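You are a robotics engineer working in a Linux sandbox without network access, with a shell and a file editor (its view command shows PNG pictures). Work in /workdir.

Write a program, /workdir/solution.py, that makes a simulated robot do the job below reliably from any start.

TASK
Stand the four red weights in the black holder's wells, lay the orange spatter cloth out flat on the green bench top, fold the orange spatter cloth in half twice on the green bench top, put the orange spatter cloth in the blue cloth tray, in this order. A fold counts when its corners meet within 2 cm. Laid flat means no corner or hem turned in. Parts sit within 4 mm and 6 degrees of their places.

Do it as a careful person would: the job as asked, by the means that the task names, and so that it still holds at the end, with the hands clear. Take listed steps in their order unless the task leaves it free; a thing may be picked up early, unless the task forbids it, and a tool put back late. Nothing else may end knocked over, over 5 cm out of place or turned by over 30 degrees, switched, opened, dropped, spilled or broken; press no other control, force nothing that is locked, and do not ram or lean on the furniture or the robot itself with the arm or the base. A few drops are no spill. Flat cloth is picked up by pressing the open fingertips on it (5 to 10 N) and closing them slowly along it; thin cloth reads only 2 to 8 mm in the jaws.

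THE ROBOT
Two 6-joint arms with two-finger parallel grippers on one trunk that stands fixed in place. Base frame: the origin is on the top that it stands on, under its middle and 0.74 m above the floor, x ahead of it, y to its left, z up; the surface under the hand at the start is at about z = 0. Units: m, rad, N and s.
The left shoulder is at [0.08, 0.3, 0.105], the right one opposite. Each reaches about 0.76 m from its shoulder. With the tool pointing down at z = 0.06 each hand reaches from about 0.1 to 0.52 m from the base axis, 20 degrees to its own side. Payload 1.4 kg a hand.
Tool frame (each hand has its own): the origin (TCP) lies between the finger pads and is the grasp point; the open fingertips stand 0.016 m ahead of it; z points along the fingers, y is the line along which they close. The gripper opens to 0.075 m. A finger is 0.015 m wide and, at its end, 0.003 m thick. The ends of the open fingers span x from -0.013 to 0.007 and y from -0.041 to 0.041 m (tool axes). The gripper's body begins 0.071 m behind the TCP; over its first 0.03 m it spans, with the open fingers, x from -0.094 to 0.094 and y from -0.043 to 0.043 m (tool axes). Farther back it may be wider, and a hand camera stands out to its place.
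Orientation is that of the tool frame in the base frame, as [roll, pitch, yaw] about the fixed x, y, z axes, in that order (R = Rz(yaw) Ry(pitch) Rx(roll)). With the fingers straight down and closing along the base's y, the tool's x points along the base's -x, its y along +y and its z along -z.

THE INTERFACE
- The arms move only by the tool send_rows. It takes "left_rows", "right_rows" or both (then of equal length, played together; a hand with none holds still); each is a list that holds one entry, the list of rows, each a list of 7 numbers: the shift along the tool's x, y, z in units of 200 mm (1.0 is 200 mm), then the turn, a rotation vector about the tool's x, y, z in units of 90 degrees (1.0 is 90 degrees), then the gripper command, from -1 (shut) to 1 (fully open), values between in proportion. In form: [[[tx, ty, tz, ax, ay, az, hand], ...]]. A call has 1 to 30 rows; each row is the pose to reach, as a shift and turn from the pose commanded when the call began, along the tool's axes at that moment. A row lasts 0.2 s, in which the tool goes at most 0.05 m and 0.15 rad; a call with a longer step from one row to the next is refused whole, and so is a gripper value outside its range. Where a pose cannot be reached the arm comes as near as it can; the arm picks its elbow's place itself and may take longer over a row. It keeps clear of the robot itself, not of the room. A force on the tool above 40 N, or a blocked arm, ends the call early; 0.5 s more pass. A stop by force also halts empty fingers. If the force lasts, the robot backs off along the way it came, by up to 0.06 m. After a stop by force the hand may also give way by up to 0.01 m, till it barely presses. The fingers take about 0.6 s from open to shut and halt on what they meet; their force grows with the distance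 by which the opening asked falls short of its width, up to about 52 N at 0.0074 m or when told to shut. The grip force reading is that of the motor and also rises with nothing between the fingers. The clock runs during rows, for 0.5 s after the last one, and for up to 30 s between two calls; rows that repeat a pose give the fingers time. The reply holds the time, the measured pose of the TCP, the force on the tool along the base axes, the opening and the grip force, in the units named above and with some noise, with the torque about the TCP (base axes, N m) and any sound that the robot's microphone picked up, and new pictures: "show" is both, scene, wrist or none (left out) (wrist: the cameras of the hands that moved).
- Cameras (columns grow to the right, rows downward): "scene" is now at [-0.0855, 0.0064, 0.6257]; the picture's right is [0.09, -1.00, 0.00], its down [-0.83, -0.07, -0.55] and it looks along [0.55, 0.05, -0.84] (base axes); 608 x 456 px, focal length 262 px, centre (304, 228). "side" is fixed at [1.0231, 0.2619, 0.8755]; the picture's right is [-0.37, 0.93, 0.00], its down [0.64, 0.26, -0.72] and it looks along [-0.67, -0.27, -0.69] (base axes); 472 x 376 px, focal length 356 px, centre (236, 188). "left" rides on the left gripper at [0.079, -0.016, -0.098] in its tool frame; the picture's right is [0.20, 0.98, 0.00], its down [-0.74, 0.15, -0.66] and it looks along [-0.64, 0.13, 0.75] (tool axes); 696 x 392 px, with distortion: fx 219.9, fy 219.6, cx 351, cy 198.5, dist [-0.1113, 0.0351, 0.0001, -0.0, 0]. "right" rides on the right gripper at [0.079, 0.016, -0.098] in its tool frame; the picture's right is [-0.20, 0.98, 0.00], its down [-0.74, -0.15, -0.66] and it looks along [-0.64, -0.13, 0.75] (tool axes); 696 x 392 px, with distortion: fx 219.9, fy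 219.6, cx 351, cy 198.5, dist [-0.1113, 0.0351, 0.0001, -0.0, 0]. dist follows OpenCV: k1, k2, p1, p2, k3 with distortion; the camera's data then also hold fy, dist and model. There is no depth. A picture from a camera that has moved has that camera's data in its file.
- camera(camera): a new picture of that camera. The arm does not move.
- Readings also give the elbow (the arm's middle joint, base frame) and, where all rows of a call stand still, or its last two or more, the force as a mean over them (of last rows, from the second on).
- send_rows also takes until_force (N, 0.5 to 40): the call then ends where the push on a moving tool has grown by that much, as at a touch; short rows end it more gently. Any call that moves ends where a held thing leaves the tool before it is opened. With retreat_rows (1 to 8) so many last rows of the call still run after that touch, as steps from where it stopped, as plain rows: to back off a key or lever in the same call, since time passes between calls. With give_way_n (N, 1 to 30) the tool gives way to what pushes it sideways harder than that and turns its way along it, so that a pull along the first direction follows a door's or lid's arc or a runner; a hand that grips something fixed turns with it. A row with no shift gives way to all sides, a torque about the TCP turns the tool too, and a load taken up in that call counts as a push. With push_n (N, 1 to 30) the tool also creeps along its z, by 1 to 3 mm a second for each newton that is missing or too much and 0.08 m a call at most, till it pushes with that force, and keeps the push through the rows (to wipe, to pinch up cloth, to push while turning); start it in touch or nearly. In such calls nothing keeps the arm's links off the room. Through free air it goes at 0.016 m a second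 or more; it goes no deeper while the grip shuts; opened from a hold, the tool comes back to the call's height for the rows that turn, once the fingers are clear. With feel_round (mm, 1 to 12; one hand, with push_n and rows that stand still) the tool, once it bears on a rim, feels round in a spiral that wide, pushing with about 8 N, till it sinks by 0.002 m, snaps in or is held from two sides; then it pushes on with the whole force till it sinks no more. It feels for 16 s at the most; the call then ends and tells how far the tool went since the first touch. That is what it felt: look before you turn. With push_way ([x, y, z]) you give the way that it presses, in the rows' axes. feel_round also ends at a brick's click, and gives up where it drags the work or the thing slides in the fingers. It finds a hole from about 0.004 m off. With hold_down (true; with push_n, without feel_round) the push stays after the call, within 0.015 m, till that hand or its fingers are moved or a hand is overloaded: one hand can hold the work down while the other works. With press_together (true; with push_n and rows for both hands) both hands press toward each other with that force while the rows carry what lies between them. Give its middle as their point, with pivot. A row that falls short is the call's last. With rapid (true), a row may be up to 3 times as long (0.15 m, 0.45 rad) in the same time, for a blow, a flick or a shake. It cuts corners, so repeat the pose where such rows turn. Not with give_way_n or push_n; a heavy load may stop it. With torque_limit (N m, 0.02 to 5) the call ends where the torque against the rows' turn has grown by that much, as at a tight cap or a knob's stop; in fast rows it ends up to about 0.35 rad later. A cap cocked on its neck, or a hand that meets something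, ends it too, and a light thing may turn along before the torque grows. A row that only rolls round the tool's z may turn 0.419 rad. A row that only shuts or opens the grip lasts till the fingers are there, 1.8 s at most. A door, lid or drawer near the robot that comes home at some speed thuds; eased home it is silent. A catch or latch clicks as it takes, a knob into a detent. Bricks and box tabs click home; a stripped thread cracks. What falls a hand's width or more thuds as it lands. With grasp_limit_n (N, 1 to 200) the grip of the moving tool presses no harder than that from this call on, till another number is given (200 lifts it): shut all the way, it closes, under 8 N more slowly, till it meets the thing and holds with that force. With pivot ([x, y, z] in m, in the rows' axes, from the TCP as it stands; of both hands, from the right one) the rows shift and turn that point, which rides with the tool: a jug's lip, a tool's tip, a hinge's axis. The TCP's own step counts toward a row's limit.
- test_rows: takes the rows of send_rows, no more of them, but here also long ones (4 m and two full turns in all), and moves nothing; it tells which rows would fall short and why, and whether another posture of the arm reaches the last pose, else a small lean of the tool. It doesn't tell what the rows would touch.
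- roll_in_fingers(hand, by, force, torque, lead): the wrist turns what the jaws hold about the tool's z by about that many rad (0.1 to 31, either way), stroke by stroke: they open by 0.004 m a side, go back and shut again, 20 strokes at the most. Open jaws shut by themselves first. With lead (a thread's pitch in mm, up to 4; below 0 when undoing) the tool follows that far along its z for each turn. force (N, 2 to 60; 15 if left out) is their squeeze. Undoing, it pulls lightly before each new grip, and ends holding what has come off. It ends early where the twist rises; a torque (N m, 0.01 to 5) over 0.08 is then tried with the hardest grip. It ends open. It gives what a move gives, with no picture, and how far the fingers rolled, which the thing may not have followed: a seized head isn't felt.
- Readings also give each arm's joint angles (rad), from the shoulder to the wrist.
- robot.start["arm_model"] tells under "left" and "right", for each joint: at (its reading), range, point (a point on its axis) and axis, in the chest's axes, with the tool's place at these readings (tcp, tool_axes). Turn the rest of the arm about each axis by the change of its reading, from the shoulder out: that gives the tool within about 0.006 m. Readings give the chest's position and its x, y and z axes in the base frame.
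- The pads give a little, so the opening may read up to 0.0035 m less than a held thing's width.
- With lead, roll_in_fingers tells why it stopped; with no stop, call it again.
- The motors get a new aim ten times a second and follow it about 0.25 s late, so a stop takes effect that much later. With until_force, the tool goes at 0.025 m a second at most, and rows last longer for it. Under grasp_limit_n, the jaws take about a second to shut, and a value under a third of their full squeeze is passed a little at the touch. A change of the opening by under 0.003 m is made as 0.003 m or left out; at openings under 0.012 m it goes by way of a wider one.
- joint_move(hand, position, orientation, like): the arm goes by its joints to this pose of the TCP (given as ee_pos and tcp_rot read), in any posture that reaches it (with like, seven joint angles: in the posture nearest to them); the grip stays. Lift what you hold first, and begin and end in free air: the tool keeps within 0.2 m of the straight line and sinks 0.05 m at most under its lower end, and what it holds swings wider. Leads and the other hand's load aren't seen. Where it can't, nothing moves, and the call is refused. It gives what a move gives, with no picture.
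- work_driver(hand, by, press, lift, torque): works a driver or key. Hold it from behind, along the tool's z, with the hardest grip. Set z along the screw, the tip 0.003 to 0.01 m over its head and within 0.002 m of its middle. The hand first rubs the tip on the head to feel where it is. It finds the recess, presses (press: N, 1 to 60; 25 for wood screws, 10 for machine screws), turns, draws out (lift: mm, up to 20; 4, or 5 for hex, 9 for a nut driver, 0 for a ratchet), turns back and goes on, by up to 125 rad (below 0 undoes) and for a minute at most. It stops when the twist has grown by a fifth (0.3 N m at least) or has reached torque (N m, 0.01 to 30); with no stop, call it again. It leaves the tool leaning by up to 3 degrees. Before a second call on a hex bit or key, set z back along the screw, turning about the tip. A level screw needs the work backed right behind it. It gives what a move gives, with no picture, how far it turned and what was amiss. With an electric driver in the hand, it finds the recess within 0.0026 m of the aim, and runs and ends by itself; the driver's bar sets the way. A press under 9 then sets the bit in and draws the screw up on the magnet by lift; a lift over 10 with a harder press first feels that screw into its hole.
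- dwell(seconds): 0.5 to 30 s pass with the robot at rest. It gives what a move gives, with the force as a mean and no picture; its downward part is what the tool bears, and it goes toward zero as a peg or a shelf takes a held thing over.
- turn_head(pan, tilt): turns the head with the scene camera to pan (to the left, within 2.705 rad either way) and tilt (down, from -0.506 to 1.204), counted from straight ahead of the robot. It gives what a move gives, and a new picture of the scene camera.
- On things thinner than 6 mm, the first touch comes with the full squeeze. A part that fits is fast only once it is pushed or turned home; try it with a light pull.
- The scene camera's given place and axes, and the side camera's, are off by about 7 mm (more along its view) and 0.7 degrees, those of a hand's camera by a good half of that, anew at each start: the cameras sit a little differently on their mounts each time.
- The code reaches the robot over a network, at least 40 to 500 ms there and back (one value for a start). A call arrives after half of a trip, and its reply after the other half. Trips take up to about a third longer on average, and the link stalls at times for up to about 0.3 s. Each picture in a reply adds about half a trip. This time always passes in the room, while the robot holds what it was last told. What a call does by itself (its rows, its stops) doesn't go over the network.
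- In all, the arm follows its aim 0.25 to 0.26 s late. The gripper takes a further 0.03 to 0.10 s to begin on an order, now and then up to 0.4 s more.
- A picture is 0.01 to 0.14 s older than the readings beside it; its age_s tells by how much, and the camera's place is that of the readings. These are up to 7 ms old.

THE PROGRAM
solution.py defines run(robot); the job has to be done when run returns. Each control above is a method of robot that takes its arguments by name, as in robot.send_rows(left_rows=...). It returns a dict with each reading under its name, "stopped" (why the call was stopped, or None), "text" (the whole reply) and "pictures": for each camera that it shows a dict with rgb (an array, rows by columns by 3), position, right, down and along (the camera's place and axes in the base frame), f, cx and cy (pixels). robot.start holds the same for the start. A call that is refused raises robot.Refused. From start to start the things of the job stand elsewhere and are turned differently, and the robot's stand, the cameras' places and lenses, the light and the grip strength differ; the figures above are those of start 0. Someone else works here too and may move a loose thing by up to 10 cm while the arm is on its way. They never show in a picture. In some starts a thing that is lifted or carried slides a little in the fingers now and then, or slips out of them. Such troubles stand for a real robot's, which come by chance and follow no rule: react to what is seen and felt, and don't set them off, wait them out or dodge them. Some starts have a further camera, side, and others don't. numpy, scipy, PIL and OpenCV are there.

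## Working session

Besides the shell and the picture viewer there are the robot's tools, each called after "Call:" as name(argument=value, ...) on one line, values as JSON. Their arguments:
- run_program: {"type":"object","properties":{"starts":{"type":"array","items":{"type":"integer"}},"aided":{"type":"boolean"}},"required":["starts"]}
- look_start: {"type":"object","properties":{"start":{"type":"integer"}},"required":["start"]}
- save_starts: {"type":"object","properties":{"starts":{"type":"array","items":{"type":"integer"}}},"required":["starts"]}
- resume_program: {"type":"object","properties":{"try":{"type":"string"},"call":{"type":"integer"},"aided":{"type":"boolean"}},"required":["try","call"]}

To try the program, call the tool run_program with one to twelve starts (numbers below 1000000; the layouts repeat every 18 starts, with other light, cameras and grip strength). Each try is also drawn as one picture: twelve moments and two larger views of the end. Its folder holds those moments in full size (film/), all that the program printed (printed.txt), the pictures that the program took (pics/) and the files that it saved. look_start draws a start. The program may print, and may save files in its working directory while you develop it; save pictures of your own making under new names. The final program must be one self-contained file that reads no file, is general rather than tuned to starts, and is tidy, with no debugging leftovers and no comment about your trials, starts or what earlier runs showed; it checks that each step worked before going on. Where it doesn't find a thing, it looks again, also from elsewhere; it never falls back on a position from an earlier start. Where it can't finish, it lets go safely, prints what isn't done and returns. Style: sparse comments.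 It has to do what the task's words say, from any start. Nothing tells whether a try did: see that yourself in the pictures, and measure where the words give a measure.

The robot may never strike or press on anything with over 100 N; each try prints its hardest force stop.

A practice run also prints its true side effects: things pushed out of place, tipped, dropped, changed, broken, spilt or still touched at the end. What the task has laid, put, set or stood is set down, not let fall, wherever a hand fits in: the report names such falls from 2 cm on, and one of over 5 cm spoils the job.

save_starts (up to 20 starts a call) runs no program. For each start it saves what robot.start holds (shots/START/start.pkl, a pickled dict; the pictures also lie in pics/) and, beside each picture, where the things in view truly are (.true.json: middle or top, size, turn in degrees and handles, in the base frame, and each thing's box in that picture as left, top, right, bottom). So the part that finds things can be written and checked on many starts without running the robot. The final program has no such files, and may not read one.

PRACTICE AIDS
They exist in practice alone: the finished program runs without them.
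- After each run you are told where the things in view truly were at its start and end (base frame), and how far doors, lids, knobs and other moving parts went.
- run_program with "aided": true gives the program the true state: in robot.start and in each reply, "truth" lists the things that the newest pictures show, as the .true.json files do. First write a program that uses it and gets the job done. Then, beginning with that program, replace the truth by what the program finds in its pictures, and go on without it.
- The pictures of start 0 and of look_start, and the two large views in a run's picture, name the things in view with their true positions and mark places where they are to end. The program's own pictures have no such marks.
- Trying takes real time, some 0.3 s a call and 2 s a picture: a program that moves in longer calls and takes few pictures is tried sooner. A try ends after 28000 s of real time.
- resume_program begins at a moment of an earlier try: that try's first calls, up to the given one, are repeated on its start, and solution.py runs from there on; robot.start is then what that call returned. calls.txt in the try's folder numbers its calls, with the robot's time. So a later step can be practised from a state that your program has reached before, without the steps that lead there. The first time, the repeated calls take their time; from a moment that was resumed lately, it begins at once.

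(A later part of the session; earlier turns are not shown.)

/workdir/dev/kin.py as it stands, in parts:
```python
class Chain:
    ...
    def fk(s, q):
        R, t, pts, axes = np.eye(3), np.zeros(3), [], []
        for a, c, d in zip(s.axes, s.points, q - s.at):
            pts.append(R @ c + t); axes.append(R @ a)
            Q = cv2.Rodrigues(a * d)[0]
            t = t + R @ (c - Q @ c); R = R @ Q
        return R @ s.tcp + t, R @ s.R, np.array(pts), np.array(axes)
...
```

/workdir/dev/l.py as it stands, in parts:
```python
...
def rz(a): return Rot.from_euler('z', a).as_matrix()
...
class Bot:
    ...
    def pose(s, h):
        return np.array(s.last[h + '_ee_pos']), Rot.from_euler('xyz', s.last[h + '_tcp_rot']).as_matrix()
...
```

Call:
run_program(starts=[0,4,7,9], aided=true)

```text
start 0: the program ran to its end; ended at 38 s after 16 calls; force stops 0; side effects: none; picture: runs/005_start0/film.png
truly, at the start (base frame, m): red cloth weight middle [0.548, -0.45, 0.023], turned 55.0 degrees; red cloth weight middle [0.45, -0.443, 0.023], turned -7.0 degrees; red cloth weight middle [0.445, -0.352, 0.023], turned 62.0 degrees; red cloth weight middle [0.568, -0.256, 0.023], turned -40.0 degrees; orange spatter cloth middle [0.322, -0.056, 0.022], its own corners [[0.328, -0.189, 0.001], [0.403, -0.066, 0.002], [0.209, 0.06, 0.001], [0.334, -0.161, 0.05]], 19% lying open; green bench top top [0.235, 0.0, 0.0], turned 90.0 degrees; cloth tray top [0.287, 0.364, 0.004], turned 91.0 degrees; blue cloth tray middle [0.287, 0.364, 0.015], turned 91.0 degrees
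truly, at the end (base frame, m): red cloth weight middle [0.548, -0.45, 0.023], turned 55.0 degrees; red cloth weight middle [0.45, -0.443, 0.023], turned -7.0 degrees; red cloth weight middle [0.445, -0.352, 0.023], turned 62.0 degrees; red cloth weight middle [0.568, -0.256, 0.023], turned -40.0 degrees; orange spatter cloth middle [0.322, -0.056, 0.022], its own corners [[0.328, -0.189, 0.001], [0.403, -0.066, 0.002], [0.209, 0.06, 0.001], [0.334, -0.161, 0.05]], 19% lying open; green bench top top [0.235, 0.0, 0.0], turned 90.0 degrees; cloth tray top [0.287, 0.364, 0.004], turned 91.0 degrees; blue cloth tray middle [0.287, 0.364, 0.015], turned 91.0 degrees
T0 1798120900.3089805
t: 1.4
left_ee_pos: [0.3975, 0.2922, 0.1124]
left_tcp_rot: [-3.126, -0.012, -3.136]
left_contact_force: [-0.3, -0.3, 0.2]
left_wrist_torque: [0.02, -0.01, -0.02]
left_width: 0.075
left_grip_force: 0.1
left_joint angles: [0.012, 0.438, 0.0, 1.34, 1.375, 1.553, 0.017]
left_elbow: [0.192, 0.2981, 0.344]
right_ee_pos: [0.2465, -0.4469, 0.176]
right_tcp_rot: [-3.136, 0.291, 2.532]
right_contact_force: [0.5, 0.9, 2.4]
right_wrist_torque: [0.01, 0.06, -0.05]
right_width: 0.075
right_grip_force: 0.0
right_joint angles: [-0.663, -0.211, 0.0, 1.801, 1.262, 1.56, -0.052]
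right_elbow: [0.0319, -0.278, 0.3629]
chest position: [-0.0001, 0.0002, 0.1052]
chest axes: [[1.0, -0.0001, 0.0], [0.0001, 1.0, 0.0], [0.0, 0.0, 1.0]]
head pan, tilt: [0.086, 0.99]
5.4 [ 0.3     -0.38525  0.13   ] err [-3.   1.1 -2.1] [ 0.1 -0.1 -0.9] None True
7.2 [ 0.3     -0.38525  0.09   ] err [1.3 0.1 5.3] [ 0.5 -0.9 -0.5] None True
9.0 [ 0.36    -0.38525  0.09   ] err [-3.   0.5 -0.7] [ 0.5 -0.5  0.2] None True
10.8 [ 0.42    -0.38525  0.09   ] err [-6.4 -1.8  2.2] [-0.4  0.5  0.2] None True
12.8 [ 0.42    -0.38525  0.09   ] err [ 0.3 -0.3 -1. ] [-0.3  1.2 -0.3] None True
14.9 [ 0.5     -0.38525  0.09   ] err [-2.5 -1.4  2.7] [-0.1 -0.6  0.3] None True
17.5 [ 0.3     -0.38525  0.09   ] err [ 5.6 -2.2  3.9] [-1.  -0.7 -0.7] None True
20.4 [ 0.3     -0.27525  0.1    ] err [-3.8 -0.4 -2.7] [-0.  -0.1  0.6] None True
22.8 [ 0.36    -0.22525  0.1    ] err [-3.1 -1.2 -0.8] [ 0.1 -0.2  0.6] None True
27.2 [ 0.3     -0.48525  0.1    ] err [-2.3  1.8  0. ] [-0.4 -0.1 -0.7] None True
29.6 [ 0.38    -0.50525  0.1    ] err [-4.4 -2.   1.1] [-0.3 -0.1 -1.1] None True
33.1 [ 0.22    -0.35525  0.1    ] err [ 4.9 -3.8  1.5] [-0.3 -0.5  0.5] None True
35.5 [ 0.3     -0.35525  0.25   ] err [-1.2 -2.  -6.6] [-0.9  1.3  0.4] None True
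38.0 [ 0.3     -0.38525  0.09   ] err [0.4 3.5 4.3] [ 0.8 -0.7 -0.2] None True
T1 1798120974.4426937

start 4: the program ran to its end; ended at 32 s after 16 calls; force stops 0; side effects: none; picture: runs/005_start4/film.png
truly, at the start (base frame, m): red cloth weight middle [0.549, -0.44, 0.023], turned 17.0 degrees; red cloth weight middle [0.456, -0.284, 0.023], turned -47.0 degrees; red cloth weight middle [0.447, -0.485, 0.023], turned 80.0 degrees; red cloth weight middle [0.358, -0.237, 0.023], turned -52.0 degrees; orange spatter cloth middle [0.274, 0.051, 0.023], its own corners [[0.292, -0.084, 0.001], [0.354, 0.044, 0.005], [0.164, 0.094, 0.001], [0.285, -0.023, 0.044]], 18% lying open; green bench top top [0.235, 0.0, 0.0], turned 90.0 degrees; cloth tray top [0.325, 0.366, 0.004], turned 119.0 degrees; blue cloth tray middle [0.325, 0.366, 0.015], turned 119.0 degrees
truly, at the end (base frame, m): red cloth weight middle [0.549, -0.44, 0.023], turned 17.0 degrees; red cloth weight middle [0.456, -0.284, 0.023], turned -47.0 degrees; red cloth weight middle [0.447, -0.485, 0.023], turned 80.0 degrees; red cloth weight middle [0.358, -0.237, 0.023], turned -52.0 degrees; orange spatter cloth middle [0.274, 0.051, 0.023], its own corners [[0.292, -0.084, 0.001], [0.354, 0.044, 0.005], [0.164, 0.094, 0.001], [0.285, -0.023, 0.044]], 18% lying open; green bench top top [0.235, 0.0, 0.0], turned 90.0 degrees; cloth tray top [0.325, 0.366, 0.004], turned 119.0 degrees; blue cloth tray middle [0.325, 0.366, 0.015], turned 119.0 degrees
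T0 1798120902.7904801
t: 1.1
left_ee_pos: [0.398, 0.293, 0.1138]
left_tcp_rot: [-3.128, -0.007, -3.135]
left_contact_force: [-0.7, -0.5, 0.7]
left_wrist_torque: [0.01, -0.01, 0.02]
left_width: 0.075
left_grip_force: 0.1
left_joint angles: [0.012, 0.436, 0.0, 1.339, 1.374, 1.557, 0.017]
left_elbow: [0.1921, 0.298, 0.344]
right_ee_pos: [0.2447, -0.4537, 0.1753]
right_tcp_rot: [-3.108, 0.297, 2.62]
right_contact_force: [0.0, -1.7, 1.9]
right_wrist_torque: [-0.02, 0.11, 0.02]
right_width: 0.075
right_grip_force: 0.1
right_joint angles: [-0.675, -0.209, 0.0, 1.803, 1.25, 1.559, -0.147]
right_elbow: [0.033, -0.278, 0.363]
chest position: [-0.0002, -0.0001, 0.1051]
chest axes: [[1.0, 0.0, 0.0], [0.0, 1.0, 0.0], [0.0, 0.0, 1.0]]
head pan, tilt: [0.099, 1.056]
4.5 [ 0.3    -0.3715  0.13  ] err [-2.6 -1.7 -2. ] [-0.2 -0.2 -1.2] None True
6.0 [ 0.3    -0.3715  0.09  ] err [ 0.  -1.4  6.2] [ 0.3 -0.7 -0.9] None True
7.5 [ 0.36   -0.3715  0.09  ] err [-1.5 -1.7 -0.2] [ 0.3 -0.7 -0. ] None True
8.9 [ 0.42   -0.3715  0.09  ] err [-4.  -3.3  1.2] [-0.4  0.5  0.2] None True
10.6 [ 0.42   -0.3715  0.09  ] err [ 0.3  1.4 -2.6] [-0.2  1.4  0.1] None True
12.3 [ 0.5    -0.3715  0.09  ] err [-1.5 -3.3  3.4] [-0.2 -0.6  0.2] None True
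14.5 [ 0.3    -0.3715  0.09  ] err [ 7.1 -2.4  2.2] [-0.5 -0.6 -0.5] None True
17.0 [ 0.3    -0.2615  0.1   ] err [-1.8 -3.6 -2.8] [-0.6 -0.4  0.2] None True
19.1 [ 0.36   -0.2115  0.1   ] err [-2.3 -4.7 -1. ] [-0.5 -0.8  0.3] None True
23.1 [ 0.3    -0.4715  0.1   ] err [ 1.4 -0.2  0.9] [-0.9 -0.3 -0.3] None True
25.2 [ 0.38   -0.4915  0.1   ] err [-4.9 -2.6  2.1] [-0.7 -0.3 -1.2] None True
28.2 [ 0.22   -0.3415  0.1   ] err [ 3.7 -3.8  0.7] [-0.4 -0.3  0.5] None True
30.3 [ 0.3    -0.3415  0.25  ] err [ 0.7 -2.1 -6.3] [-0.7  1.2  0.5] None True
32.4 [ 0.3    -0.3715  0.09  ] err [-0.4  3.3  4.9] [ 0.5 -0.5 -0.1] None True
T1 1798120971.2728133

start 7: the program ran to its end; ended at 32 s after 16 calls; force stops 0; side effects: none; picture: runs/005_start7/film.png
truly, at the start (base frame, m): red cloth weight middle [0.454, -0.185, 0.023], turned 54.0 degrees; red cloth weight middle [0.527, -0.259, 0.023], turned 67.0 degrees; red cloth weight middle [0.444, -0.403, 0.023], turned 132.0 degrees; red cloth weight middle [0.426, -0.304, 0.023], turned -68.0 degrees; orange spatter cloth middle [0.355, 0.066, 0.023], its own corners [[0.346, -0.069, 0.001], [0.438, 0.031, 0.001], [0.247, 0.183, 0.001], [0.323, -0.029, 0.036]], 18% lying open; green bench top top [0.235, 0.05, 0.0], turned 90.0 degrees; cloth tray top [0.32, 0.396, 0.004], turned 83.0 degrees; blue cloth tray middle [0.32, 0.396, 0.015], turned 83.0 degrees
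truly, at the end (base frame, m): red cloth weight middle [0.454, -0.185, 0.023], turned 54.0 degrees; red cloth weight middle [0.527, -0.259, 0.023], turned 67.0 degrees; red cloth weight middle [0.444, -0.403, 0.023], turned 132.0 degrees; red cloth weight middle [0.426, -0.304, 0.023], turned -68.0 degrees; orange spatter cloth middle [0.355, 0.066, 0.023], its own corners [[0.346, -0.069, 0.001], [0.438, 0.031, 0.001], [0.247, 0.183, 0.001], [0.323, -0.029, 0.036]], 18% lying open; green bench top top [0.235, 0.05, 0.0], turned 90.0 degrees; cloth tray top [0.32, 0.396, 0.004], turned 83.0 degrees; blue cloth tray middle [0.32, 0.396, 0.015], turned 83.0 degrees
T0 1798120895.511776
t: 1.2
left_ee_pos: [0.3972, 0.2924, 0.1056]
left_tcp_rot: [-3.126, -0.011, -3.134]
left_contact_force: [-1.0, 0.2, 0.0]
left_wrist_torque: [-0.02, -0.01, 0.0]
left_width: 0.075
left_grip_force: 0.1
left_joint angles: [0.01, 0.436, 0.0, 1.37, 1.346, 1.553, 0.017]
left_elbow: [0.1919, 0.2979, 0.3442]
right_ee_pos: [0.2471, -0.4455, 0.1776]
right_tcp_rot: [-3.141, 0.295, 2.534]
right_contact_force: [-0.5, 0.9, 1.1]
right_wrist_torque: [0.08, 0.05, -0.06]
right_width: 0.075
right_grip_force: 0.0
right_joint angles: [-0.663, -0.216, 0.0, 1.798, 1.264, 1.555, -0.052]
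right_elbow: [0.0309, -0.2769, 0.3631]
chest position: [-0.0002, 0.0001, 0.1049]
chest axes: [[1.0, -0.0001, 0.0], [0.0001, 1.0, 0.0], [0.0, 0.0, 1.0]]
head pan, tilt: [-0.206, 0.96]
4.4 [ 0.3     -0.29775  0.13   ] err [-1.5 -1.8 -2.8] [-0.1 -0.4  0.3] None True
5.8 [ 0.3     -0.29775  0.09   ] err [ 1.  -1.6  6.8] [-0.  -0.7  0.3] None True
7.3 [ 0.36    -0.29775  0.09   ] err [-1.2 -1.6  0.2] [ 0.  -0.8  0.2] None True
8.7 [ 0.42    -0.29775  0.09   ] err [-5.5 -2.   3.1] [0.  0.2 0.2] None True
10.3 [ 0.42    -0.29775  0.09   ] err [-0.8 -1.6 -2.8] [-0.2  1.4  0.2] None True
12.0 [ 0.5     -0.29775  0.09   ] err [-1.6 -1.8  2.2] [-0.2 -0.8  0.2] None True
14.2 [ 0.3     -0.29775  0.09   ] err [ 7.4 -1.3  4.3] [-0.2 -1.1  0.2] None True
16.6 [ 0.3     -0.18775  0.1    ] err [-0.7 -4.8 -1.6] [-0.8 -0.6  0.5] None True
18.6 [ 0.36    -0.13775  0.1    ] err [-0.6 -4.3  0.2] [-0.4 -1.   0.5] None True
22.7 [ 0.3     -0.39775  0.1    ] err [ 1.   0.5 -1.5] [-0.3  1.4 -0.6] None True
24.7 [ 0.38    -0.41775  0.1    ] err [-2.7 -3.2  0.5] [-0.6 -0.5 -1.3] None True
27.7 [ 0.22    -0.26775  0.1    ] err [ 3.3 -1.3  1.1] [ 0.  -0.1  0.3] None True
29.8 [ 0.3     -0.26775  0.25   ] err [-2.  -0.4 -8.4] [ 0.2  1.6 -0.2] None True
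31.8 [ 0.3     -0.29775  0.09   ] err [0.4 0.8 5.4] [-0.5 -0.5 -0.5] None True
T1 1798120961.9286344

start 9: the program ran to its end; ended at 39 s after 16 calls; force stops 0; side effects: none; picture: runs/005_start9/film.png
truly, at the start (base frame, m): red cloth weight middle [0.427, -0.332, 0.023], turned 91.0 degrees; red cloth weight middle [0.528, -0.212, 0.023], turned 21.0 degrees; red cloth weight middle [0.44, -0.185, 0.023], turned 156.0 degrees; red cloth weight middle [0.398, -0.455, 0.023], turned 24.0 degrees; orange spatter cloth middle [0.334, 0.025, 0.019], its own corners [[0.405, -0.088, 0.001], [0.427, 0.054, 0.001], [0.183, 0.065, 0.001], [0.342, -0.1, 0.001]], 21% lying open; green bench top top [0.235, 0.05, 0.0], turned 90.0 degrees; cloth tray top [0.351, 0.439, 0.004], turned 90.0 degrees; blue cloth tray middle [0.351, 0.439, 0.015], turned 90.0 degrees
truly, at the end (base frame, m): red cloth weight middle [0.427, -0.332, 0.023], turned 91.0 degrees; red cloth weight middle [0.528, -0.212, 0.023], turned 21.0 degrees; red cloth weight middle [0.44, -0.185, 0.023], turned 156.0 degrees; red cloth weight middle [0.398, -0.455, 0.023], turned 24.0 degrees; orange spatter cloth middle [0.334, 0.025, 0.019], its own corners [[0.405, -0.088, 0.001], [0.427, 0.054, 0.001], [0.183, 0.065, 0.001], [0.342, -0.1, 0.001]], 21% lying open; green bench top top [0.235, 0.05, 0.0], turned 90.0 degrees; cloth tray top [0.351, 0.439, 0.004], turned 90.0 degrees; blue cloth tray middle [0.351, 0.439, 0.015], turned 90.0 degrees
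T0 1798120899.1794543
t: 1.4
left_ee_pos: [0.3988, 0.2924, 0.113]
left_tcp_rot: [-3.128, -0.007, -3.136]
left_contact_force: [0.0, -0.7, 0.2]
left_wrist_torque: [0.01, -0.01, -0.03]
left_width: 0.075
left_grip_force: 0.1
left_joint angles: [0.012, 0.44, 0.0, 1.335, 1.374, 1.557, 0.017]
left_elbow: [0.1919, 0.2977, 0.344]
right_ee_pos: [0.2458, -0.4464, 0.176]
right_tcp_rot: [-3.138, 0.292, 2.527]
right_contact_force: [1.1, 1.3, 1.6]
right_wrist_torque: [0.05, 0.07, -0.02]
right_width: 0.075
right_grip_force: 0.0
right_joint angles: [-0.667, -0.213, 0.0, 1.801, 1.264, 1.56, -0.049]
right_elbow: [0.0319, -0.278, 0.3629]
chest position: [0.0, 0.0001, 0.1049]
chest axes: [[1.0, -0.0001, 0.0], [0.0001, 1.0, 0.0], [0.0, 0.0, 1.0]]
head pan, tilt: [-0.225, 1.021]
5.2 [ 0.3   -0.306  0.13 ] err [-0.7 -1.9 -3. ] [-0.  -0.1  0.8] None True
7.1 [ 0.3   -0.306  0.09 ] err [-0.2 -2.1  6. ] [ 0.1 -0.4  0.7] None True
8.9 [ 0.36  -0.306  0.09 ] err [-2.3 -2.7 -0.9] [ 0.1 -0.5  0.6] None True
10.8 [ 0.42  -0.306  0.09 ] err [-7.2 -3.5  2.1] [0.  0.6 0.5] None True
12.9 [ 0.42  -0.306  0.09 ] err [-0.7 -3.3 -1.9] [-0.7  1.3  0.3] None True
14.9 [ 0.5   -0.306  0.09 ] err [-2.5 -3.4  3.4] [-0.5 -0.6  0.2] None True
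17.6 [ 0.3   -0.306  0.09 ] err [ 6.5 -0.3  2.1] [-0.5 -0.8  0.1] None True
20.4 [ 0.3   -0.196  0.1  ] err [-2.  -3.8 -1.6] [-0.8 -0.6  0.8] None True
22.9 [ 0.36  -0.146  0.1  ] err [-1.4 -4.  -1.1] [-0.4 -0.5  0.6] None True
27.4 [ 0.3   -0.406  0.1  ] err [-1.4  0.1 -1.5] [-0.3  1.  -0.8] None True
29.8 [ 0.38  -0.426  0.1  ] err [-3.6 -2.4  1.4] [-0.7 -0.6 -1.3] None True
33.3 [ 0.22  -0.276  0.1  ] err [ 6.8 -0.7  0.1] [-0.1 -0.9  0.6] None True
35.7 [ 0.3   -0.276  0.25 ] err [-1.2  2.3 -6.4] [0.2 1.2 0.1] None True
38.2 [ 0.3   -0.306  0.09 ] err [-0.4  0.9  6. ] [-0.5 -0.4 -0.6] None True
T1 1798120972.4014137
```

```bash
cd /workdir; ls runs; grep -h '^T[01]' runs/*/printed.txt; cat runs/*_start4/printed.txt | tail -16
```

```text
002_start5
003_start0
004_start0
005_start0
005_start4
005_start7
005_start9
T0 1798120900.3089805
T1 1798120974.4426937
T0 1798120902.7904801
T1 1798120971.2728133
T0 1798120895.511776
T1 1798120961.9286344
T0 1798120899.1794543
T1 1798120972.4014137
head pan, tilt: [0.099, 1.056]
4.5 [ 0.3    -0.3715  0.13  ] err [-2.6 -1.7 -2. ] [-0.2 -0.2 -1.2] None True
6.0 [ 0.3    -0.3715  0.09  ] err [ 0.  -1.4  6.2] [ 0.3 -0.7 -0.9] None True
7.5 [ 0.36   -0.3715  0.09  ] err [-1.5 -1.7 -0.2] [ 0.3 -0.7 -0. ] None True
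8.9 [ 0.42   -0.3715  0.09  ] err [-4.  -3.3  1.2] [-0.4  0.5  0.2] None True
10.6 [ 0.42   -0.3715  0.09  ] err [ 0.3  1.4 -2.6] [-0.2  1.4  0.1] None True
12.3 [ 0.5    -0.3715  0.09  ] err [-1.5 -3.3  3.4] [-0.2 -0.6  0.2] None True
14.5 [ 0.3    -0.3715  0.09  ] err [ 7.1 -2.4  2.2] [-0.5 -0.6 -0.5] None True
17.0 [ 0.3    -0.2615  0.1   ] err [-1.8 -3.6 -2.8] [-0.6 -0.4  0.2] None True
19.1 [ 0.36   -0.2115  0.1   ] err [-2.3 -4.7 -1. ] [-0.5 -0.8  0.3] None True
23.1 [ 0.3    -0.4715  0.1   ] err [ 1.4 -0.2  0.9] [-0.9 -0.3 -0.3] None True
25.2 [ 0.38   -0.4915  0.1   ] err [-4.9 -2.6  2.1] [-0.7 -0.3 -1.2] None True
28.2 [ 0.22   -0.3415  0.1   ] err [ 3.7 -3.8  0.7] [-0.4 -0.3  0.5] None True
30.3 [ 0.3    -0.3415  0.25  ] err [ 0.7 -2.1 -6.3] [-0.7  1.2  0.5] None True
32.4 [ 0.3    -0.3715  0.09  ] err [-0.4  3.3  4.9] [ 0.5 -0.5 -0.1] None True
T1 1798120971.2728133
```

```bash
cd /workdir; cat > dev/t3.py <<'E'
from l import *
log=pickle.load(open('runs/003_start0/log.pkl','rb'))
pics=[r['pictures']['right'] for t,r in log if 'right' in r.get('pictures',{})]
a=cv2.resize(pics[3]['rgb'][::-1,::-1][160:290,340:530],None,fx=5,fy=5,interpolation=cv2.INTER_CUBIC)
b=cv2.resize(np.clip(pics[2]['rgb'][::-1,::-1][150:392,190:480]*2.,0,255).astype('u1'),None,fx=650/242,fy=650/242,interpolation=cv2.INTER_CUBIC)
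cv2.imwrite('view/a.png',np.hstack([a,b[:650]])[:,:,::-1])
E
python3 dev/t3.py
```

```text
(no output)
```

View /workdir/view/a.png

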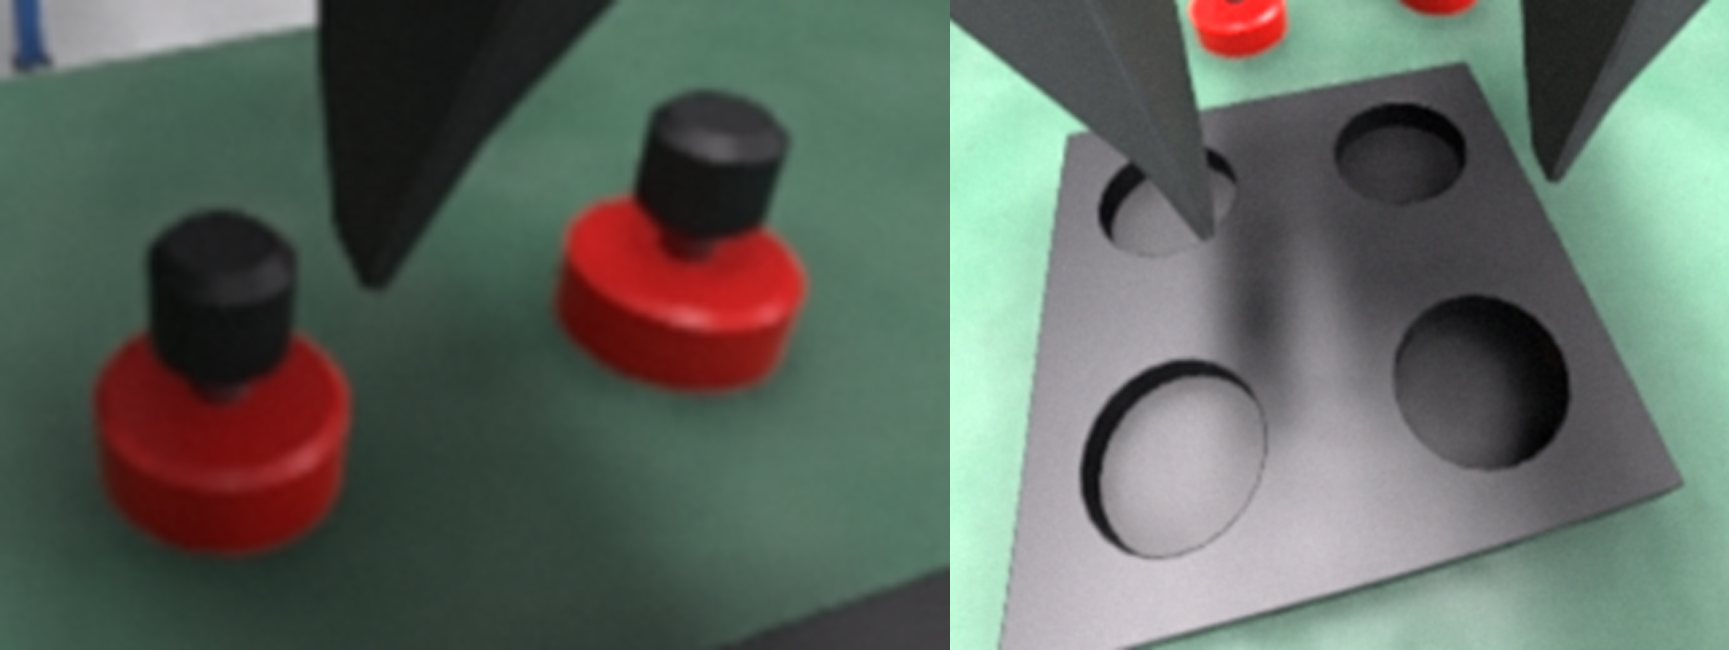

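```bash
cd /workdir; cat > dev/vis0.py <<'E'
from l import *
from scipy.optimize import least_squares
from scipy.ndimage import map_coordinates
class View:
    def __init__(s, c):
        s.rgb=c['rgb']; s.pos=np.array(c['position']); s.R=Rot.from_matrix(np.array([c['right'],c['down'],c['along']])).as_matrix()
        s.f=np.array([c['f'],c.get('fy',c['f'])]); s.c=np.array([c['cx'],c['cy']])-.5; s.k=np.array(c.get('dist',[0,0])[:2])
        r,g,b=cv2.GaussianBlur(s.rgb.astype('f4'),(0,0),.7).transpose(2,0,1)
        s.gr=g-r; s.a=(g-r)/(g+r+10); s.b=(b-g)/(b+g+10); s.v=np.maximum(np.maximum(r,g),b)
        s.green=(s.a>.08)&(s.b<.08); s.red=(s.a<-.35)&(s.b>-.2); s.orange=(s.a<-.14)&(s.b<-.2)
    def project(s,P,x=None):
        P=np.asarray(P,float)
        if x is not None: P=(P-s.piv-x[3:])@Rot.from_rotvec(x[:3]).as_matrix()+s.piv
        X=(P-s.pos)@s.R.T; u=X[...,:2]/X[...,2:]; r2=(u*u).sum(-1)[...,None]
        return u*(1+s.k[0]*r2+s.k[1]*r2*r2)*s.f+s.c
    def rays(s,uv):
        d=(np.asarray(uv,float)-s.c)/s.f; u=d
        for _ in range(8):
            r2=(u*u).sum(-1)[...,None]; u=d/(1+s.k[0]*r2+s.k[1]*r2*r2)
        return np.concatenate([u,np.ones_like(u[...,:1])],-1)@s.R
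    def plane(s,uv,z=0):
        d=s.rays(uv); return s.pos+d*((z-s.pos[2])/d[...,2:])
def samp(im,uv): return map_coordinates(im.astype('f4'),[uv[...,1],uv[...,0]],order=1,cval=0)
def box_outline(pose,a,h,eye):
    R=rz(pose[2]); c=np.array([pose[0],pose[1],0]); P=[];T=[]
    for k in range(4):
        n=R@rz(k*np.pi/2)[:,0]; t=np.cross([0,0,1],n)
        z=0 if (eye-c-n*a/2)@n>0 else h
        for u in np.linspace(-.44,.44,16): P.append(c+n*a/2+t*a*u+[0,0,z]);T.append(t)
    return np.array(P),np.array(T)
def disc_outline(c,r,h,eye):
    d=eye[:2]-c[:2]; a0=np.arctan2(d[1],d[0])
    a=a0+np.r_[np.linspace(-1.3,1.3,11),-2.1,-1.85,1.85,2.1]; z=np.r_[np.zeros(11),[h]*4]
    return np.c_[c[0]+r*np.cos(a),c[1]+r*np.sin(a),z+c[2]],np.c_[-np.sin(a),np.cos(a),0*a]
def edges(v,P,T,x,reach,inside):
    u=v.project(P,x); t=v.project(P+T*1e-4,x)-u; t/=np.linalg.norm(t,axis=1)[:,None]; n=np.c_[-t[:,1],t[:,0]]
    s=np.arange(-reach-3,reach+3.01,.5); L=u[:,None]+s[None,:,None]*n[:,None]
    g=samp(v.gr,L); G=samp(v.green,L); I=samp(inside,L)
    d=(g[:,7:-5]-g[:,5:-7])*(G[:,12:]>.9)*(I[:,:-12]>.9)
    ok=d.max(1)>3; k=d.argmax(1)
    dd=g[:,2:]-g[:,:-2]; idx=k[:,None]+5+np.arange(-4,5); w=np.maximum(np.take_along_axis(dd,idx,1),0)**2+1e-9
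    off=(w*s[1:-1][idx]).sum(1)/w.sum(1)
    return u+off[:,None]*n,n,ok
E
cat > dev/t4.py <<'E'
from vis0 import *
import sys
out={}
for st in (0,4,7,9):
    log=pickle.load(open(f'runs/005_start{st}/log.pkl','rb'))
    W=np.array([t['centre'] for t in log[0][1]['truth'] if 'weight' in t['name']]); W[:,2]=0
    sv=View(log[2][1]['pictures']['scene'])
    m=((sv.v<75)&~sv.green&(np.abs(sv.a)<.08)).astype('u1')
    n,lab,stt,cen=cv2.connectedComponentsWithStats(cv2.morphologyEx(m,cv2.MORPH_OPEN,np.ones((5,5))))
    k=min(range(1,n),key=lambda k:np.linalg.norm(sv.plane(cen[k],.01)[:2]-[.3,W[:,1].mean()])+(stt[k,4]<800))
    P=sv.plane(np.argwhere(lab==k)[:,::-1],.01)[:,:2]
    (cx,cy),sz,an=cv2.minAreaRect(P.astype('f4')); print(st,cx,cy,sz,an)
    G=np.array([cx,cy,np.radians(an),.14,.016,.014,.02])
    V=[];X=[];RR=[]
    for tag,r in log[3:]:
        v=View(r['pictures']['right']); v.piv=np.array(r['right_ee_pos']); v.r=r; v.dark=(np.abs(v.a)<.09)&(v.v<150)
        n,lab,stt,cen=cv2.connectedComponentsWithStats(v.red.astype('u1')); cen=cen[1:][stt[1:,4]>120]
        if len(cen)<2: continue
        def f(x):
            u=v.project(W+[0,0,.008],np.r_[x,0,0,0]); return np.r_[np.array([ (u-c)[np.linalg.norm(u-c,axis=1).argmin()] for c in cen]).ravel(),x*20]
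        x=np.r_[least_squares(f,np.zeros(3),loss='soft_l1').x,0,0,0]
        V.append(v);X.append(x)
    X=np.array(X)
    def model(v,G):
        L=[box_outline(G,G[3],G[4],v.pos)]+[disc_outline(w,G[6],G[5],v.pos) for w in W]
        return L
    for reach in (20,12,6,3,2):
        O=[[edges(v,P,T,x,reach if j==0 else min(reach,6),v.dark if j==0 else v.red) for j,(P,T) in enumerate(model(v,G))] for v,x in zip(V,X)]
        def f(z):
            G=z[:7];X=z[7:].reshape(-1,6); res=[]
            for v,x,o in zip(V,X,O):
                for (P,T),(u,n,ok) in zip(model(v,G),o): res.append(((v.project(P,x)-u)*n).sum(1)[ok])
                res.append(x*[3,3,3,30,30,30])
            return np.concatenate(res)
        s=least_squares(f,np.r_[G,X.ravel()],loss='cauchy',f_scale=max(.5,reach/4),x_scale=.01,max_nfev=15); G=s.x[:7];X=s.x[7:].reshape(-1,6)
    print(G.round(4),'med',np.median(np.abs(s.fun)))
    for v,x,o in zip(V,X,O):
        Rt=Rot.from_euler('xyz',v.r['right_tcp_rot']).as_matrix()
        print(np.round(v.r['right_joint angles'],2)[[0,1,3,4,5,6]],'rot',np.degrees(x[:3]).round(1),'tool',np.degrees(Rt.T@x[:3]).round(1),'t',(x[3:]*1e3).round(1),[int(a[2].sum()) for a in o])
    out[st]=(G,X,[v.r for v in V])
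pickle.dump(out,open('dev/cal.pkl','wb'))
E
time python3 dev/t4.py
```

```text
0 0.30780336260795593 -0.35807907581329346 (0.14588288962841034, 0.14661650359630585) 88.57337951660156
[ 0.3108 -0.3599  1.571   0.1434  0.0153  0.015   0.0193] med 0.10189113184706367
[-0.3   0.04  1.77  1.28  1.56 -0.29] rot [ 1.8 -1.6 -1.6] tool [-1.7 -1.6  1.7] t [ 7.1  2.6 -3.6] [58, 13, 15, 15, 0]
[-0.3   0.09  1.84  1.19  1.56 -0.29] rot [ 1.8 -1.6 -1.7] tool [-1.8 -1.6  1.7] t [ 7.3  2.7 -3.7] [57, 9, 15, 15, 0]
[-0.25  0.3   1.61  1.22  1.56 -0.25] rot [ 1.5 -1.3 -1.7] tool [-1.5 -1.3  1.7] t [ 8.3  2.4 -4. ] [40, 14, 15, 12, 0]
[-0.22  0.44  1.4   1.2   1.56 -0.22] rot [ 1.6 -1.1 -1.6] tool [-1.4 -1.1  1.7] t [ 6.9  1.5 -3.1] [24, 15, 15, 15, 8]
[-0.25  0.16  1.81  0.75  1.48 -0.22] rot [ 1.8 -1.1 -0.7] tool [-1.3 -1.1  1.4] t [ 7.3  3.4 -0.8] [18, 13, 15, 15, 11]
[-0.21  0.42  1.46  0.81  1.48 -0.2 ] rot [ 1.9 -0.9 -0.9] tool [-1.3 -0.9  1.6] t [5.7 1.1 1.1] [0, 15, 9, 2, 13]
[-0.38 -0.29  2.22  0.78  1.42 -0.34] rot [ 1.7 -1.3 -0.7] tool [-1.2 -1.3  1.4] t [ 8.2  3.8 -0.2] [44, 7, 15, 14, 7]
[-0.01 -0.    1.94  1.2   1.57  0.68] rot [ 1.4 -0.8 -1.6] tool [-1.6  0.3  1.6] t [ 8.7 -2.5 -3.7] [35, 13, 15, 15, 8]
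[0.1  0.15 1.77 1.22 1.57 1.39] rot [ 1.6 -0.5 -1.3] tool [-0.9  1.4  1.3] t [ 4.8 -8.1 -3.3] [37, 0, 15, 9, 13]
[-0.52  0.17  1.74  1.23  1.58 -1.11] rot [ 1.2 -1.9 -1.7] tool [ 0.1 -2.2  1.7] t [ 4.9  7.8 -4.5] [47, 12, 15, 15, 11]
[-0.46  0.38  1.46  1.29  1.58 -1.64] rot [ 1.6 -1.7 -1.9] tool [ 1.  -2.1  1.9] t [-0.1  6.5 -5.2] [49, 0, 15, 15, 13]
[-0.27 -0.22  2.11  1.24  1.57 -0.28] rot [ 1.3 -1.3 -1.7] tool [-1.3 -1.3  1.7] t [ 9.5  3.5 -4.7] [37, 9, 15, 15, 0]
[-0.28 -0.3   1.63  1.3   1.44 -0.26] rot [ 1.8 -1.  -0.4] tool [-1.3 -1.   1.3] t [7.  4.5 0.1] [29, 14, 15, 15, 11]
[-0.29  0.09  1.85  1.19  1.56 -0.29] rot [ 1.7 -1.5 -1.4] tool [-1.7 -1.5  1.4] t [ 7.6  4.6 -3.7] [58, 9, 15, 15, 0]
4 0.3172125220298767 -0.3619081377983093 (0.14863625168800354, 0.14887720346450806) 0.35474705696105957
[ 3.102e-01 -3.597e-01  3.000e-04  1.430e-01  1.540e-02  1.460e-02
  1.960e-02] med 0.1498250552637987
[-0.26  0.02  1.78  1.28  1.56 -0.24] rot [ 3.   0.5 -3. ] tool [-2.9  0.6  3.1] t [-2.7  3.5 -1.4] [42, 13, 0, 8, 15]
[-0.26  0.08  1.86  1.2   1.56 -0.24] rot [ 3.   0.8 -3.1] tool [-2.9  0.8  3.1] t [-2.5  4.4 -0.7] [52, 12, 0, 6, 15]
[-0.22  0.3   1.62  1.21  1.56 -0.22] rot [ 2.8  0.7 -3. ] tool [-2.7  0.7  3. ] t [-1.7  3.1 -0.5] [38, 13, 8, 2, 13]
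[-0.19  0.44  1.41  1.2   1.56 -0.19] rot [ 2.8  1.2 -2.9] tool [-2.5  1.2  3.1] t [-3.6  2.2 -0.6] [22, 14, 15, 15, 5]
[-0.21  0.15  1.82  0.75  1.49 -0.19] rot [ 3.3  1.3 -1.8] tool [-2.3  1.3  3. ] t [-3.7  4.5 -4.9] [22, 9, 15, 15, 0]
[-0.18  0.42  1.47  0.8   1.49 -0.17] rot [ 3.9  1.1 -1.6] tool [-2.8  1.1  3.1] t [-5.  -0.9 -4.2] [0, 14, 2, 15, 0]
[-0.32 -0.3   2.23  0.77  1.44 -0.29] rot [ 3.6  0.9 -1.7] tool [-2.5  0.9  3.2] t [-2.   6.5 -5.9] [46, 11, 10, 6, 15]
[0.03 0.   1.93 1.2  1.58 0.73] rot [ 1.7  1.5 -3. ] tool [-0.2  2.3  3. ] t [ 1.2  1.7 -0.5] [32, 13, 0, 15, 12]
[0.14 0.15 1.77 1.21 1.58 1.43] rot [ 1.5  2.  -2.9] tool [1.5 1.9 2.9] t [ 1.7 -1.7  0. ] [29, 0, 8, 15, 13]
[-0.48  0.15  1.76  1.22  1.58 -1.08] rot [ 3.1  0.2 -2.8] tool [-2.7 -1.5  2.8] t [-1.8  6.4 -2.7] [35, 10, 8, 7, 11]
[-0.43  0.35  1.5   1.28  1.58 -1.61] rot [ 3.2  0.4 -3.3] tool [-1.6 -2.8  3.3] t [-3.8  2.6 -3.5] [51, 0, 15, 13, 0]
[-0.21 -0.23  2.12  1.24  1.58 -0.22] rot [ 2.5  0.9 -2.9] tool [-2.5  0.9  2.9] t [-1.3  4.7 -1.4] [28, 11, 9, 6, 7]
[-0.21 -0.31  1.64  1.29  1.47 -0.2 ] rot [ 3.4  1.3 -1.5] tool [-2.2  1.3  3. ] t [-3.9  5.2 -7. ] [30, 13, 13, 15, 6]
[-0.24  0.08  1.87  1.19  1.56 -0.24] rot [ 2.9  0.8 -2.8] tool [-2.9  0.8  2.8] t [-2.1  6.5 -0.6] [44, 12, 0, 0, 15]
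7 0.30414944887161255 -0.30624306201934814 (0.14792607724666595, 0.14938335120677948) 89.830810546875
[ 0.3099 -0.3098  1.5724  0.1443  0.0158  0.0145  0.0197] med 0.10703623716157476
[ 0.   -0.01  1.82  1.28  1.57 -0.  ] rot [0.9 5.  0.1] tool [-0.9  5.  -0.1] t [-6.1 -2.4  2.9] [32, 1, 15, 7, 15]
[ 0.    0.04  1.89  1.19  1.57 -0.  ] rot [0.8 5.1 0.1] tool [-0.8  5.1 -0.1] t [-6.  -2.4  4.3] [32, 0, 15, 6, 13]
[ 0.    0.26  1.66  1.2   1.57 -0.  ] rot [ 0.6  5.  -0. ] tool [-0.6  5.   0. ] t [-5.2 -2.1  4.1] [25, 10, 15, 4, 15]
[ 0.    0.4   1.46  1.19  1.57 -0.  ] rot [0.5 5.3 0. ] tool [-0.5  5.3  0. ] t [-7.4 -2.6  2. ] [11, 15, 11, 15, 15]
[ 0.    0.12  1.86  0.73  1.57 -0.  ] rot [0.5 5.5 0.3] tool [-0.6  5.5 -0. ] t [-8.8 -3.  -8.5] [16, 15, 11, 15, 15]
[ 0.    0.38  1.52  0.78  1.57 -0.  ] rot [0.7 5.8 0.6] tool [-0.9  5.8 -0.2] t [-8.8 -4.1 -8.5] [0, 7, 15, 12, 4]
[ 0.01 -0.36  2.26  0.77  1.57  0.  ] rot [0.6 5.3 0.4] tool [-0.8  5.3 -0.1] t [-8.1 -2.8 -9.3] [43, 13, 14, 5, 8]
[0.29 0.04 1.88 1.21 1.59 0.98] rot [-1.   4.9 -0. ] tool [ 3.9  3.1 -0. ] t [-4.6 -3.9  2.2] [26, 9, 0, 15, 15]
[0.36 0.22 1.68 1.23 1.58 1.65] rot [-0.9  4.7  0.1] tool [ 4.8  0.4 -0.2] t [-2.9 -3.9 -0.4] [5, 10, 8, 2, 8]
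[-0.25  0.08  1.85  1.23  1.58 -0.84] rot [2.1 4.8 0.3] tool [-4.5  2.8 -0.4] t [-2.4  0.3  2.4] [36, 8, 15, 5, 15]
[-0.23  0.27  1.62  1.24  1.58 -1.41] rot [2.  4.7 0. ] tool [-5.1 -0.  -0.1] t [ 0.9 -3.  -0.4] [43, 15, 15, 14, 15]
[ 0.15 -0.24  2.13  1.25  1.57  0.14] rot [0.1 5.1 0.1] tool [-0.1  5.1 -0.1] t [-5.  -5.2  4. ] [27, 6, 15, 1, 9]
[ 0.16 -0.33  1.66  1.3   1.65  0.14] rot [-0.3  5.7  0.5] tool [ 0.   5.7 -0.6] t [-8.5 -4.2 -9.9] [34, 15, 15, 15, 15]
[0.01 0.04 1.9  1.19 1.58 0.02] rot [0.5 5.2 0.2] tool [-0.5  5.2 -0.3] t [-6.2 -0.7  4.6] [29, 0, 15, 5, 15]
9 0.3180958330631256 -0.31506481766700745 (0.15461912751197815, 0.1662321835756302) 87.30778503417969
[ 0.3101 -0.3095  1.5683  0.1438  0.0154  0.0146  0.0197] med 0.13204524361316797
[-0.03 -0.    1.82  1.28  1.57 -0.04] rot [ 1.2 -1.4 -0.5] tool [-1.2 -1.4  0.6] t [-7.2  2.9  0. ] [45, 14, 0, 12, 12]
[-0.03  0.04  1.89  1.2   1.57 -0.04] rot [ 1.4 -1.3 -0.6] tool [-1.4 -1.3  0.6] t [-6.6  2.7  0.5] [42, 15, 0, 8, 10]
[-0.03  0.26  1.66  1.2   1.57 -0.04] rot [ 1.1 -0.7 -0.9] tool [-1.1 -0.7  0.9] t [-3.8  2.5  0.4] [29, 12, 0, 15, 15]
[-0.02  0.4   1.46  1.19  1.57 -0.03] rot [ 0.9 -0.6 -0.7] tool [-0.9 -0.6  0.8] t [-4.7  2.1  0.3] [15, 15, 8, 15, 14]
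[-0.02  0.12  1.86  0.74  1.57 -0.03] rot [ 1.  -0.4 -0.3] tool [-0.8 -0.4  0.7] t [-5.7  1.3 -1. ] [20, 11, 15, 15, 15]
[-0.02  0.38  1.51  0.78  1.57 -0.03] rot [ 0.9 -0.2  0.1] tool [-0.8 -0.2  0.3] t [-4.9  0.4  0.1] [0, 2, 15, 2, 1]
[-0.02 -0.36  2.27  0.77  1.57 -0.02] rot [ 1.2 -0.7  0.1] tool [-1.1 -0.7  0.5] t [-5.4  3.8 -1. ] [43, 7, 6, 15, 15]
[0.27 0.04 1.89 1.21 1.59 0.96] rot [ 1.1 -1.  -0.5] tool [-1.4 -0.1  0.6] t [-1.6  3.2 -0.4] [32, 15, 2, 11, 7]
[0.34 0.22 1.69 1.23 1.58 1.63] rot [ 1.  -0.7 -0.6] tool [-0.9  0.7  0.6] t [1.7 2.3 0.6] [13, 9, 15, 12, 8]
[-0.28  0.08  1.85  1.23  1.58 -0.87] rot [ 0.8 -0.9 -0.7] tool [-0.2 -1.2  0.7] t [-6.   1.4  0.4] [39, 15, 15, 0, 9]
[-0.25  0.27  1.62  1.24  1.58 -1.43] rot [ 0.7 -0.8 -1. ] tool [ 0.4 -1.   1.1] t [-5.1 -3.1  0.2] [55, 15, 15, 15, 11]
[ 0.12 -0.24  2.13  1.23  1.57  0.1 ] rot [ 1.2 -0.7 -0.7] tool [-1.1 -0.7  0.7] t [-3.   3.1 -1.1] [34, 9, 10, 0, 0]
[ 0.13 -0.33  1.65  1.29  1.63  0.11] rot [ 1.2 -0.3 -0.1] tool [-1.  -0.3  0.7] t [-6.1  4.1 -1.1] [29, 15, 12, 14, 14]
[-0.01  0.04  1.89  1.2   1.58 -0.  ] rot [ 1.3 -1.3 -0.4] tool [-1.3 -1.3  0.4] t [-6.7  3.4  0.4] [40, 15, 0, 8, 9]
real	2m41.321s
user	2m57.987s
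sys	0m0.144s
```

```bash
cd /workdir; cat > dev/t5.py <<'E'
from vis0 import *
out=pickle.load(open('dev/cal.pkl','rb'))
np.set_printoptions(suppress=True,linewidth=150)
for st,(G,X,RR) in out.items():
    s=pickle.load(open(f'shots/{st}/start.pkl','rb')); c=Chain(s['arm_model']['right'],np.array(s['chest position']))
    A=[];y=[];qp=None
    for r,x in zip(RR,X):
        q=np.array(r['right_joint angles'])[[0,1,3,4,5,6]]
        p,R,pts,ax=c.fk(q)
        J=np.vstack([ax.T,np.cross(ax,p-pts).T])
        M=np.zeros((6,6)); cam=np.array([.079,.016,-.098])
        M[:3,:3]=R; M[3:,:3]=np.cross(R.T,-R@cam).T; M[3:,3:]=R
        tau=np.array([np.cross(pts[4]*.5+p*.5-pts[j],[0,0,-1])@ax[j] for j in range(6)])
        sg=np.zeros(6) if qp is None else np.sign(q-qp)*(np.abs(q-qp)>.01); qp=q
        A.append(np.hstack([J,M,J*tau,J*sg])); y.append(x)
    A=np.array(A);y=np.array(y); w=np.array([.2,.2,.2,1,1,1])[None,:,None]/.001
    for name,pr in (('off+mount',[.05]*6+[.006]*3+[.004]*3+[1e-9]*12),('+flex',[.05]*6+[.006]*3+[.004]*3+[.05]*6+[1e-9]*6),('+backlash',[.05]*6+[.006]*3+[.004]*3+[.05]*6+[.003]*6)):
        B=(A*w).reshape(-1,24); z=np.linalg.solve(B.T@B+np.diag(1/np.array(pr)**2),B.T@(y*w[:,:,0]).ravel())
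        e=y-A@z
        print(st,name,'rms',np.degrees(e[:,:3].std(0)).round(2),(e[:,3:].std(0)*1e3).round(1),'dq',np.degrees(z[:6]).round(1),'m',np.degrees(z[6:9]).round(1),(z[9:12]*1e3).round(1),'fl',z[12:18].round(3),'bl',np.degrees(z[18:]).round(2))
E
python3 dev/t5.py
```

```text
0 off+mount rms [0.17 0.18 0.16] [0.9 1.  0.6] dq [-0.9 -0.5  1.2 -1.2 -1.8  0.7] m [ 0.  -0.3 -0. ] [-7.2  1.9  1.4] fl [ 0.  0.  0.  0.  0. -0.] bl [-0. -0. -0.  0.  0. -0.]
0 +flex rms [0.16 0.13 0.16] [0.7 0.9 0.5] dq [-1.  -0.8  0.4 -0.9 -1.8  0.7] m [ 0.  -0.3 -0. ] [-7.4  1.9  3.3] fl [ 0.     0.012  0.032  0.051  0.015 -0.001] bl [-0. -0. -0. -0.  0. -0.]
0 +backlash rms [0.16 0.11 0.12] [0.7 0.7 0.5] dq [-0.9 -0.8  0.5 -1.  -1.8  0.8] m [ 0.  -0.2 -0. ] [-7.1  1.8  2.8] fl [ 0.     0.011  0.023  0.051  0.019 -0.   ] bl [-0.12 -0.03 -0.05 -0.03  0.05 -0.07]
4 off+mount rms [0.24 0.2  0.14] [1.5 1.3 2. ] dq [-1.1  0.8 -0.   0.9 -2.2  1.9] m [-0.2 -0.3  0. ] [-0.8  0.5 -1.2] fl [ 0. -0.  0.  0.  0.  0.] bl [-0. -0.  0. -0.  0. -0.]
4 +flex rms [0.22 0.2  0.14] [1.3 1.2 1. ] dq [-1.1  1.6 -2.6  1.7 -2.3  1.9] m [-0.1 -0.4  0. ] [-0.3  0.6  2.4] fl [ 0.    -0.047  0.112  0.057  0.043  0.   ] bl [-0. -0.  0. -0.  0. -0.]
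4 +backlash rms [0.22 0.21 0.13] [1.2 0.7 1. ] dq [-1.   1.6 -2.3  1.7 -2.3  1.9] m [-0.1 -0.4  0. ] [-0.1  0.3  2.4] fl [ 0.    -0.039  0.095  0.065  0.039  0.001] bl [-0.19 -0.04  0.02 -0.05  0.02 -0.08]
7 off+mount rms [0.3  0.24 0.12] [2.  1.2 4. ] dq [-0.5  3.2 -2.4  3.9 -0.6 -0.6] m [-0.1  0.4  0. ] [-0.1 -2.1 -4.7] fl [ 0. -0.  0.  0.  0.  0.] bl [-0. -0.  0. -0.  0.  0.]
7 +flex rms [0.21 0.42 0.12] [1.9 1.3 2.1] dq [-0.5  5.2 -6.7  5.3 -0.6 -0.6] m [-0.2  0.2  0. ] [ 0.9 -2.1  0.9] fl [ 0.    -0.11   0.192  0.054  0.071 -0.   ] bl [-0. -0.  0. -0.  0.  0.]
7 +backlash rms [0.2  0.47 0.15] [1.6 0.7 2. ] dq [-0.4  4.9 -6.5  5.4 -0.7 -0.5] m [-0.1  0.1  0. ] [ 1.1 -2.6  1.5] fl [ 0.    -0.09   0.168  0.078  0.052  0.   ] bl [-0.27 -0.12  0.04 -0.15  0.   -0.04]
9 off+mount rms [0.14 0.35 0.18] [1.2 0.6 0.7] dq [-0.6 -0.9  1.2 -0.9 -0.8  0.1] m [-0.3 -0.1 -0. ] [ 3.8  2.4 -1.4] fl [ 0.  0.  0.  0.  0. -0.] bl [-0.  0. -0.  0.  0. -0.]
9 +flex rms [0.14 0.24 0.18] [1.1 0.6 0.6] dq [-0.6 -1.7  1.  -0.7 -0.8  0.1] m [-0.3 -0.  -0. ] [3.5 2.5 0.2] fl [ 0.     0.036  0.001  0.057  0.024 -0.   ] bl [-0. -0.  0. -0.  0. -0.]
9 +backlash rms [0.14 0.23 0.16] [1.1 0.6 0.6] dq [-0.6 -1.8  1.  -0.7 -0.9  0.1] m [-0.3 -0.  -0. ] [3.5 2.4 0.4] fl [ 0.     0.04  -0.005  0.064  0.018 -0.   ] bl [-0.06 -0.03 -0.02 -0.07  0.   -0.06]
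```

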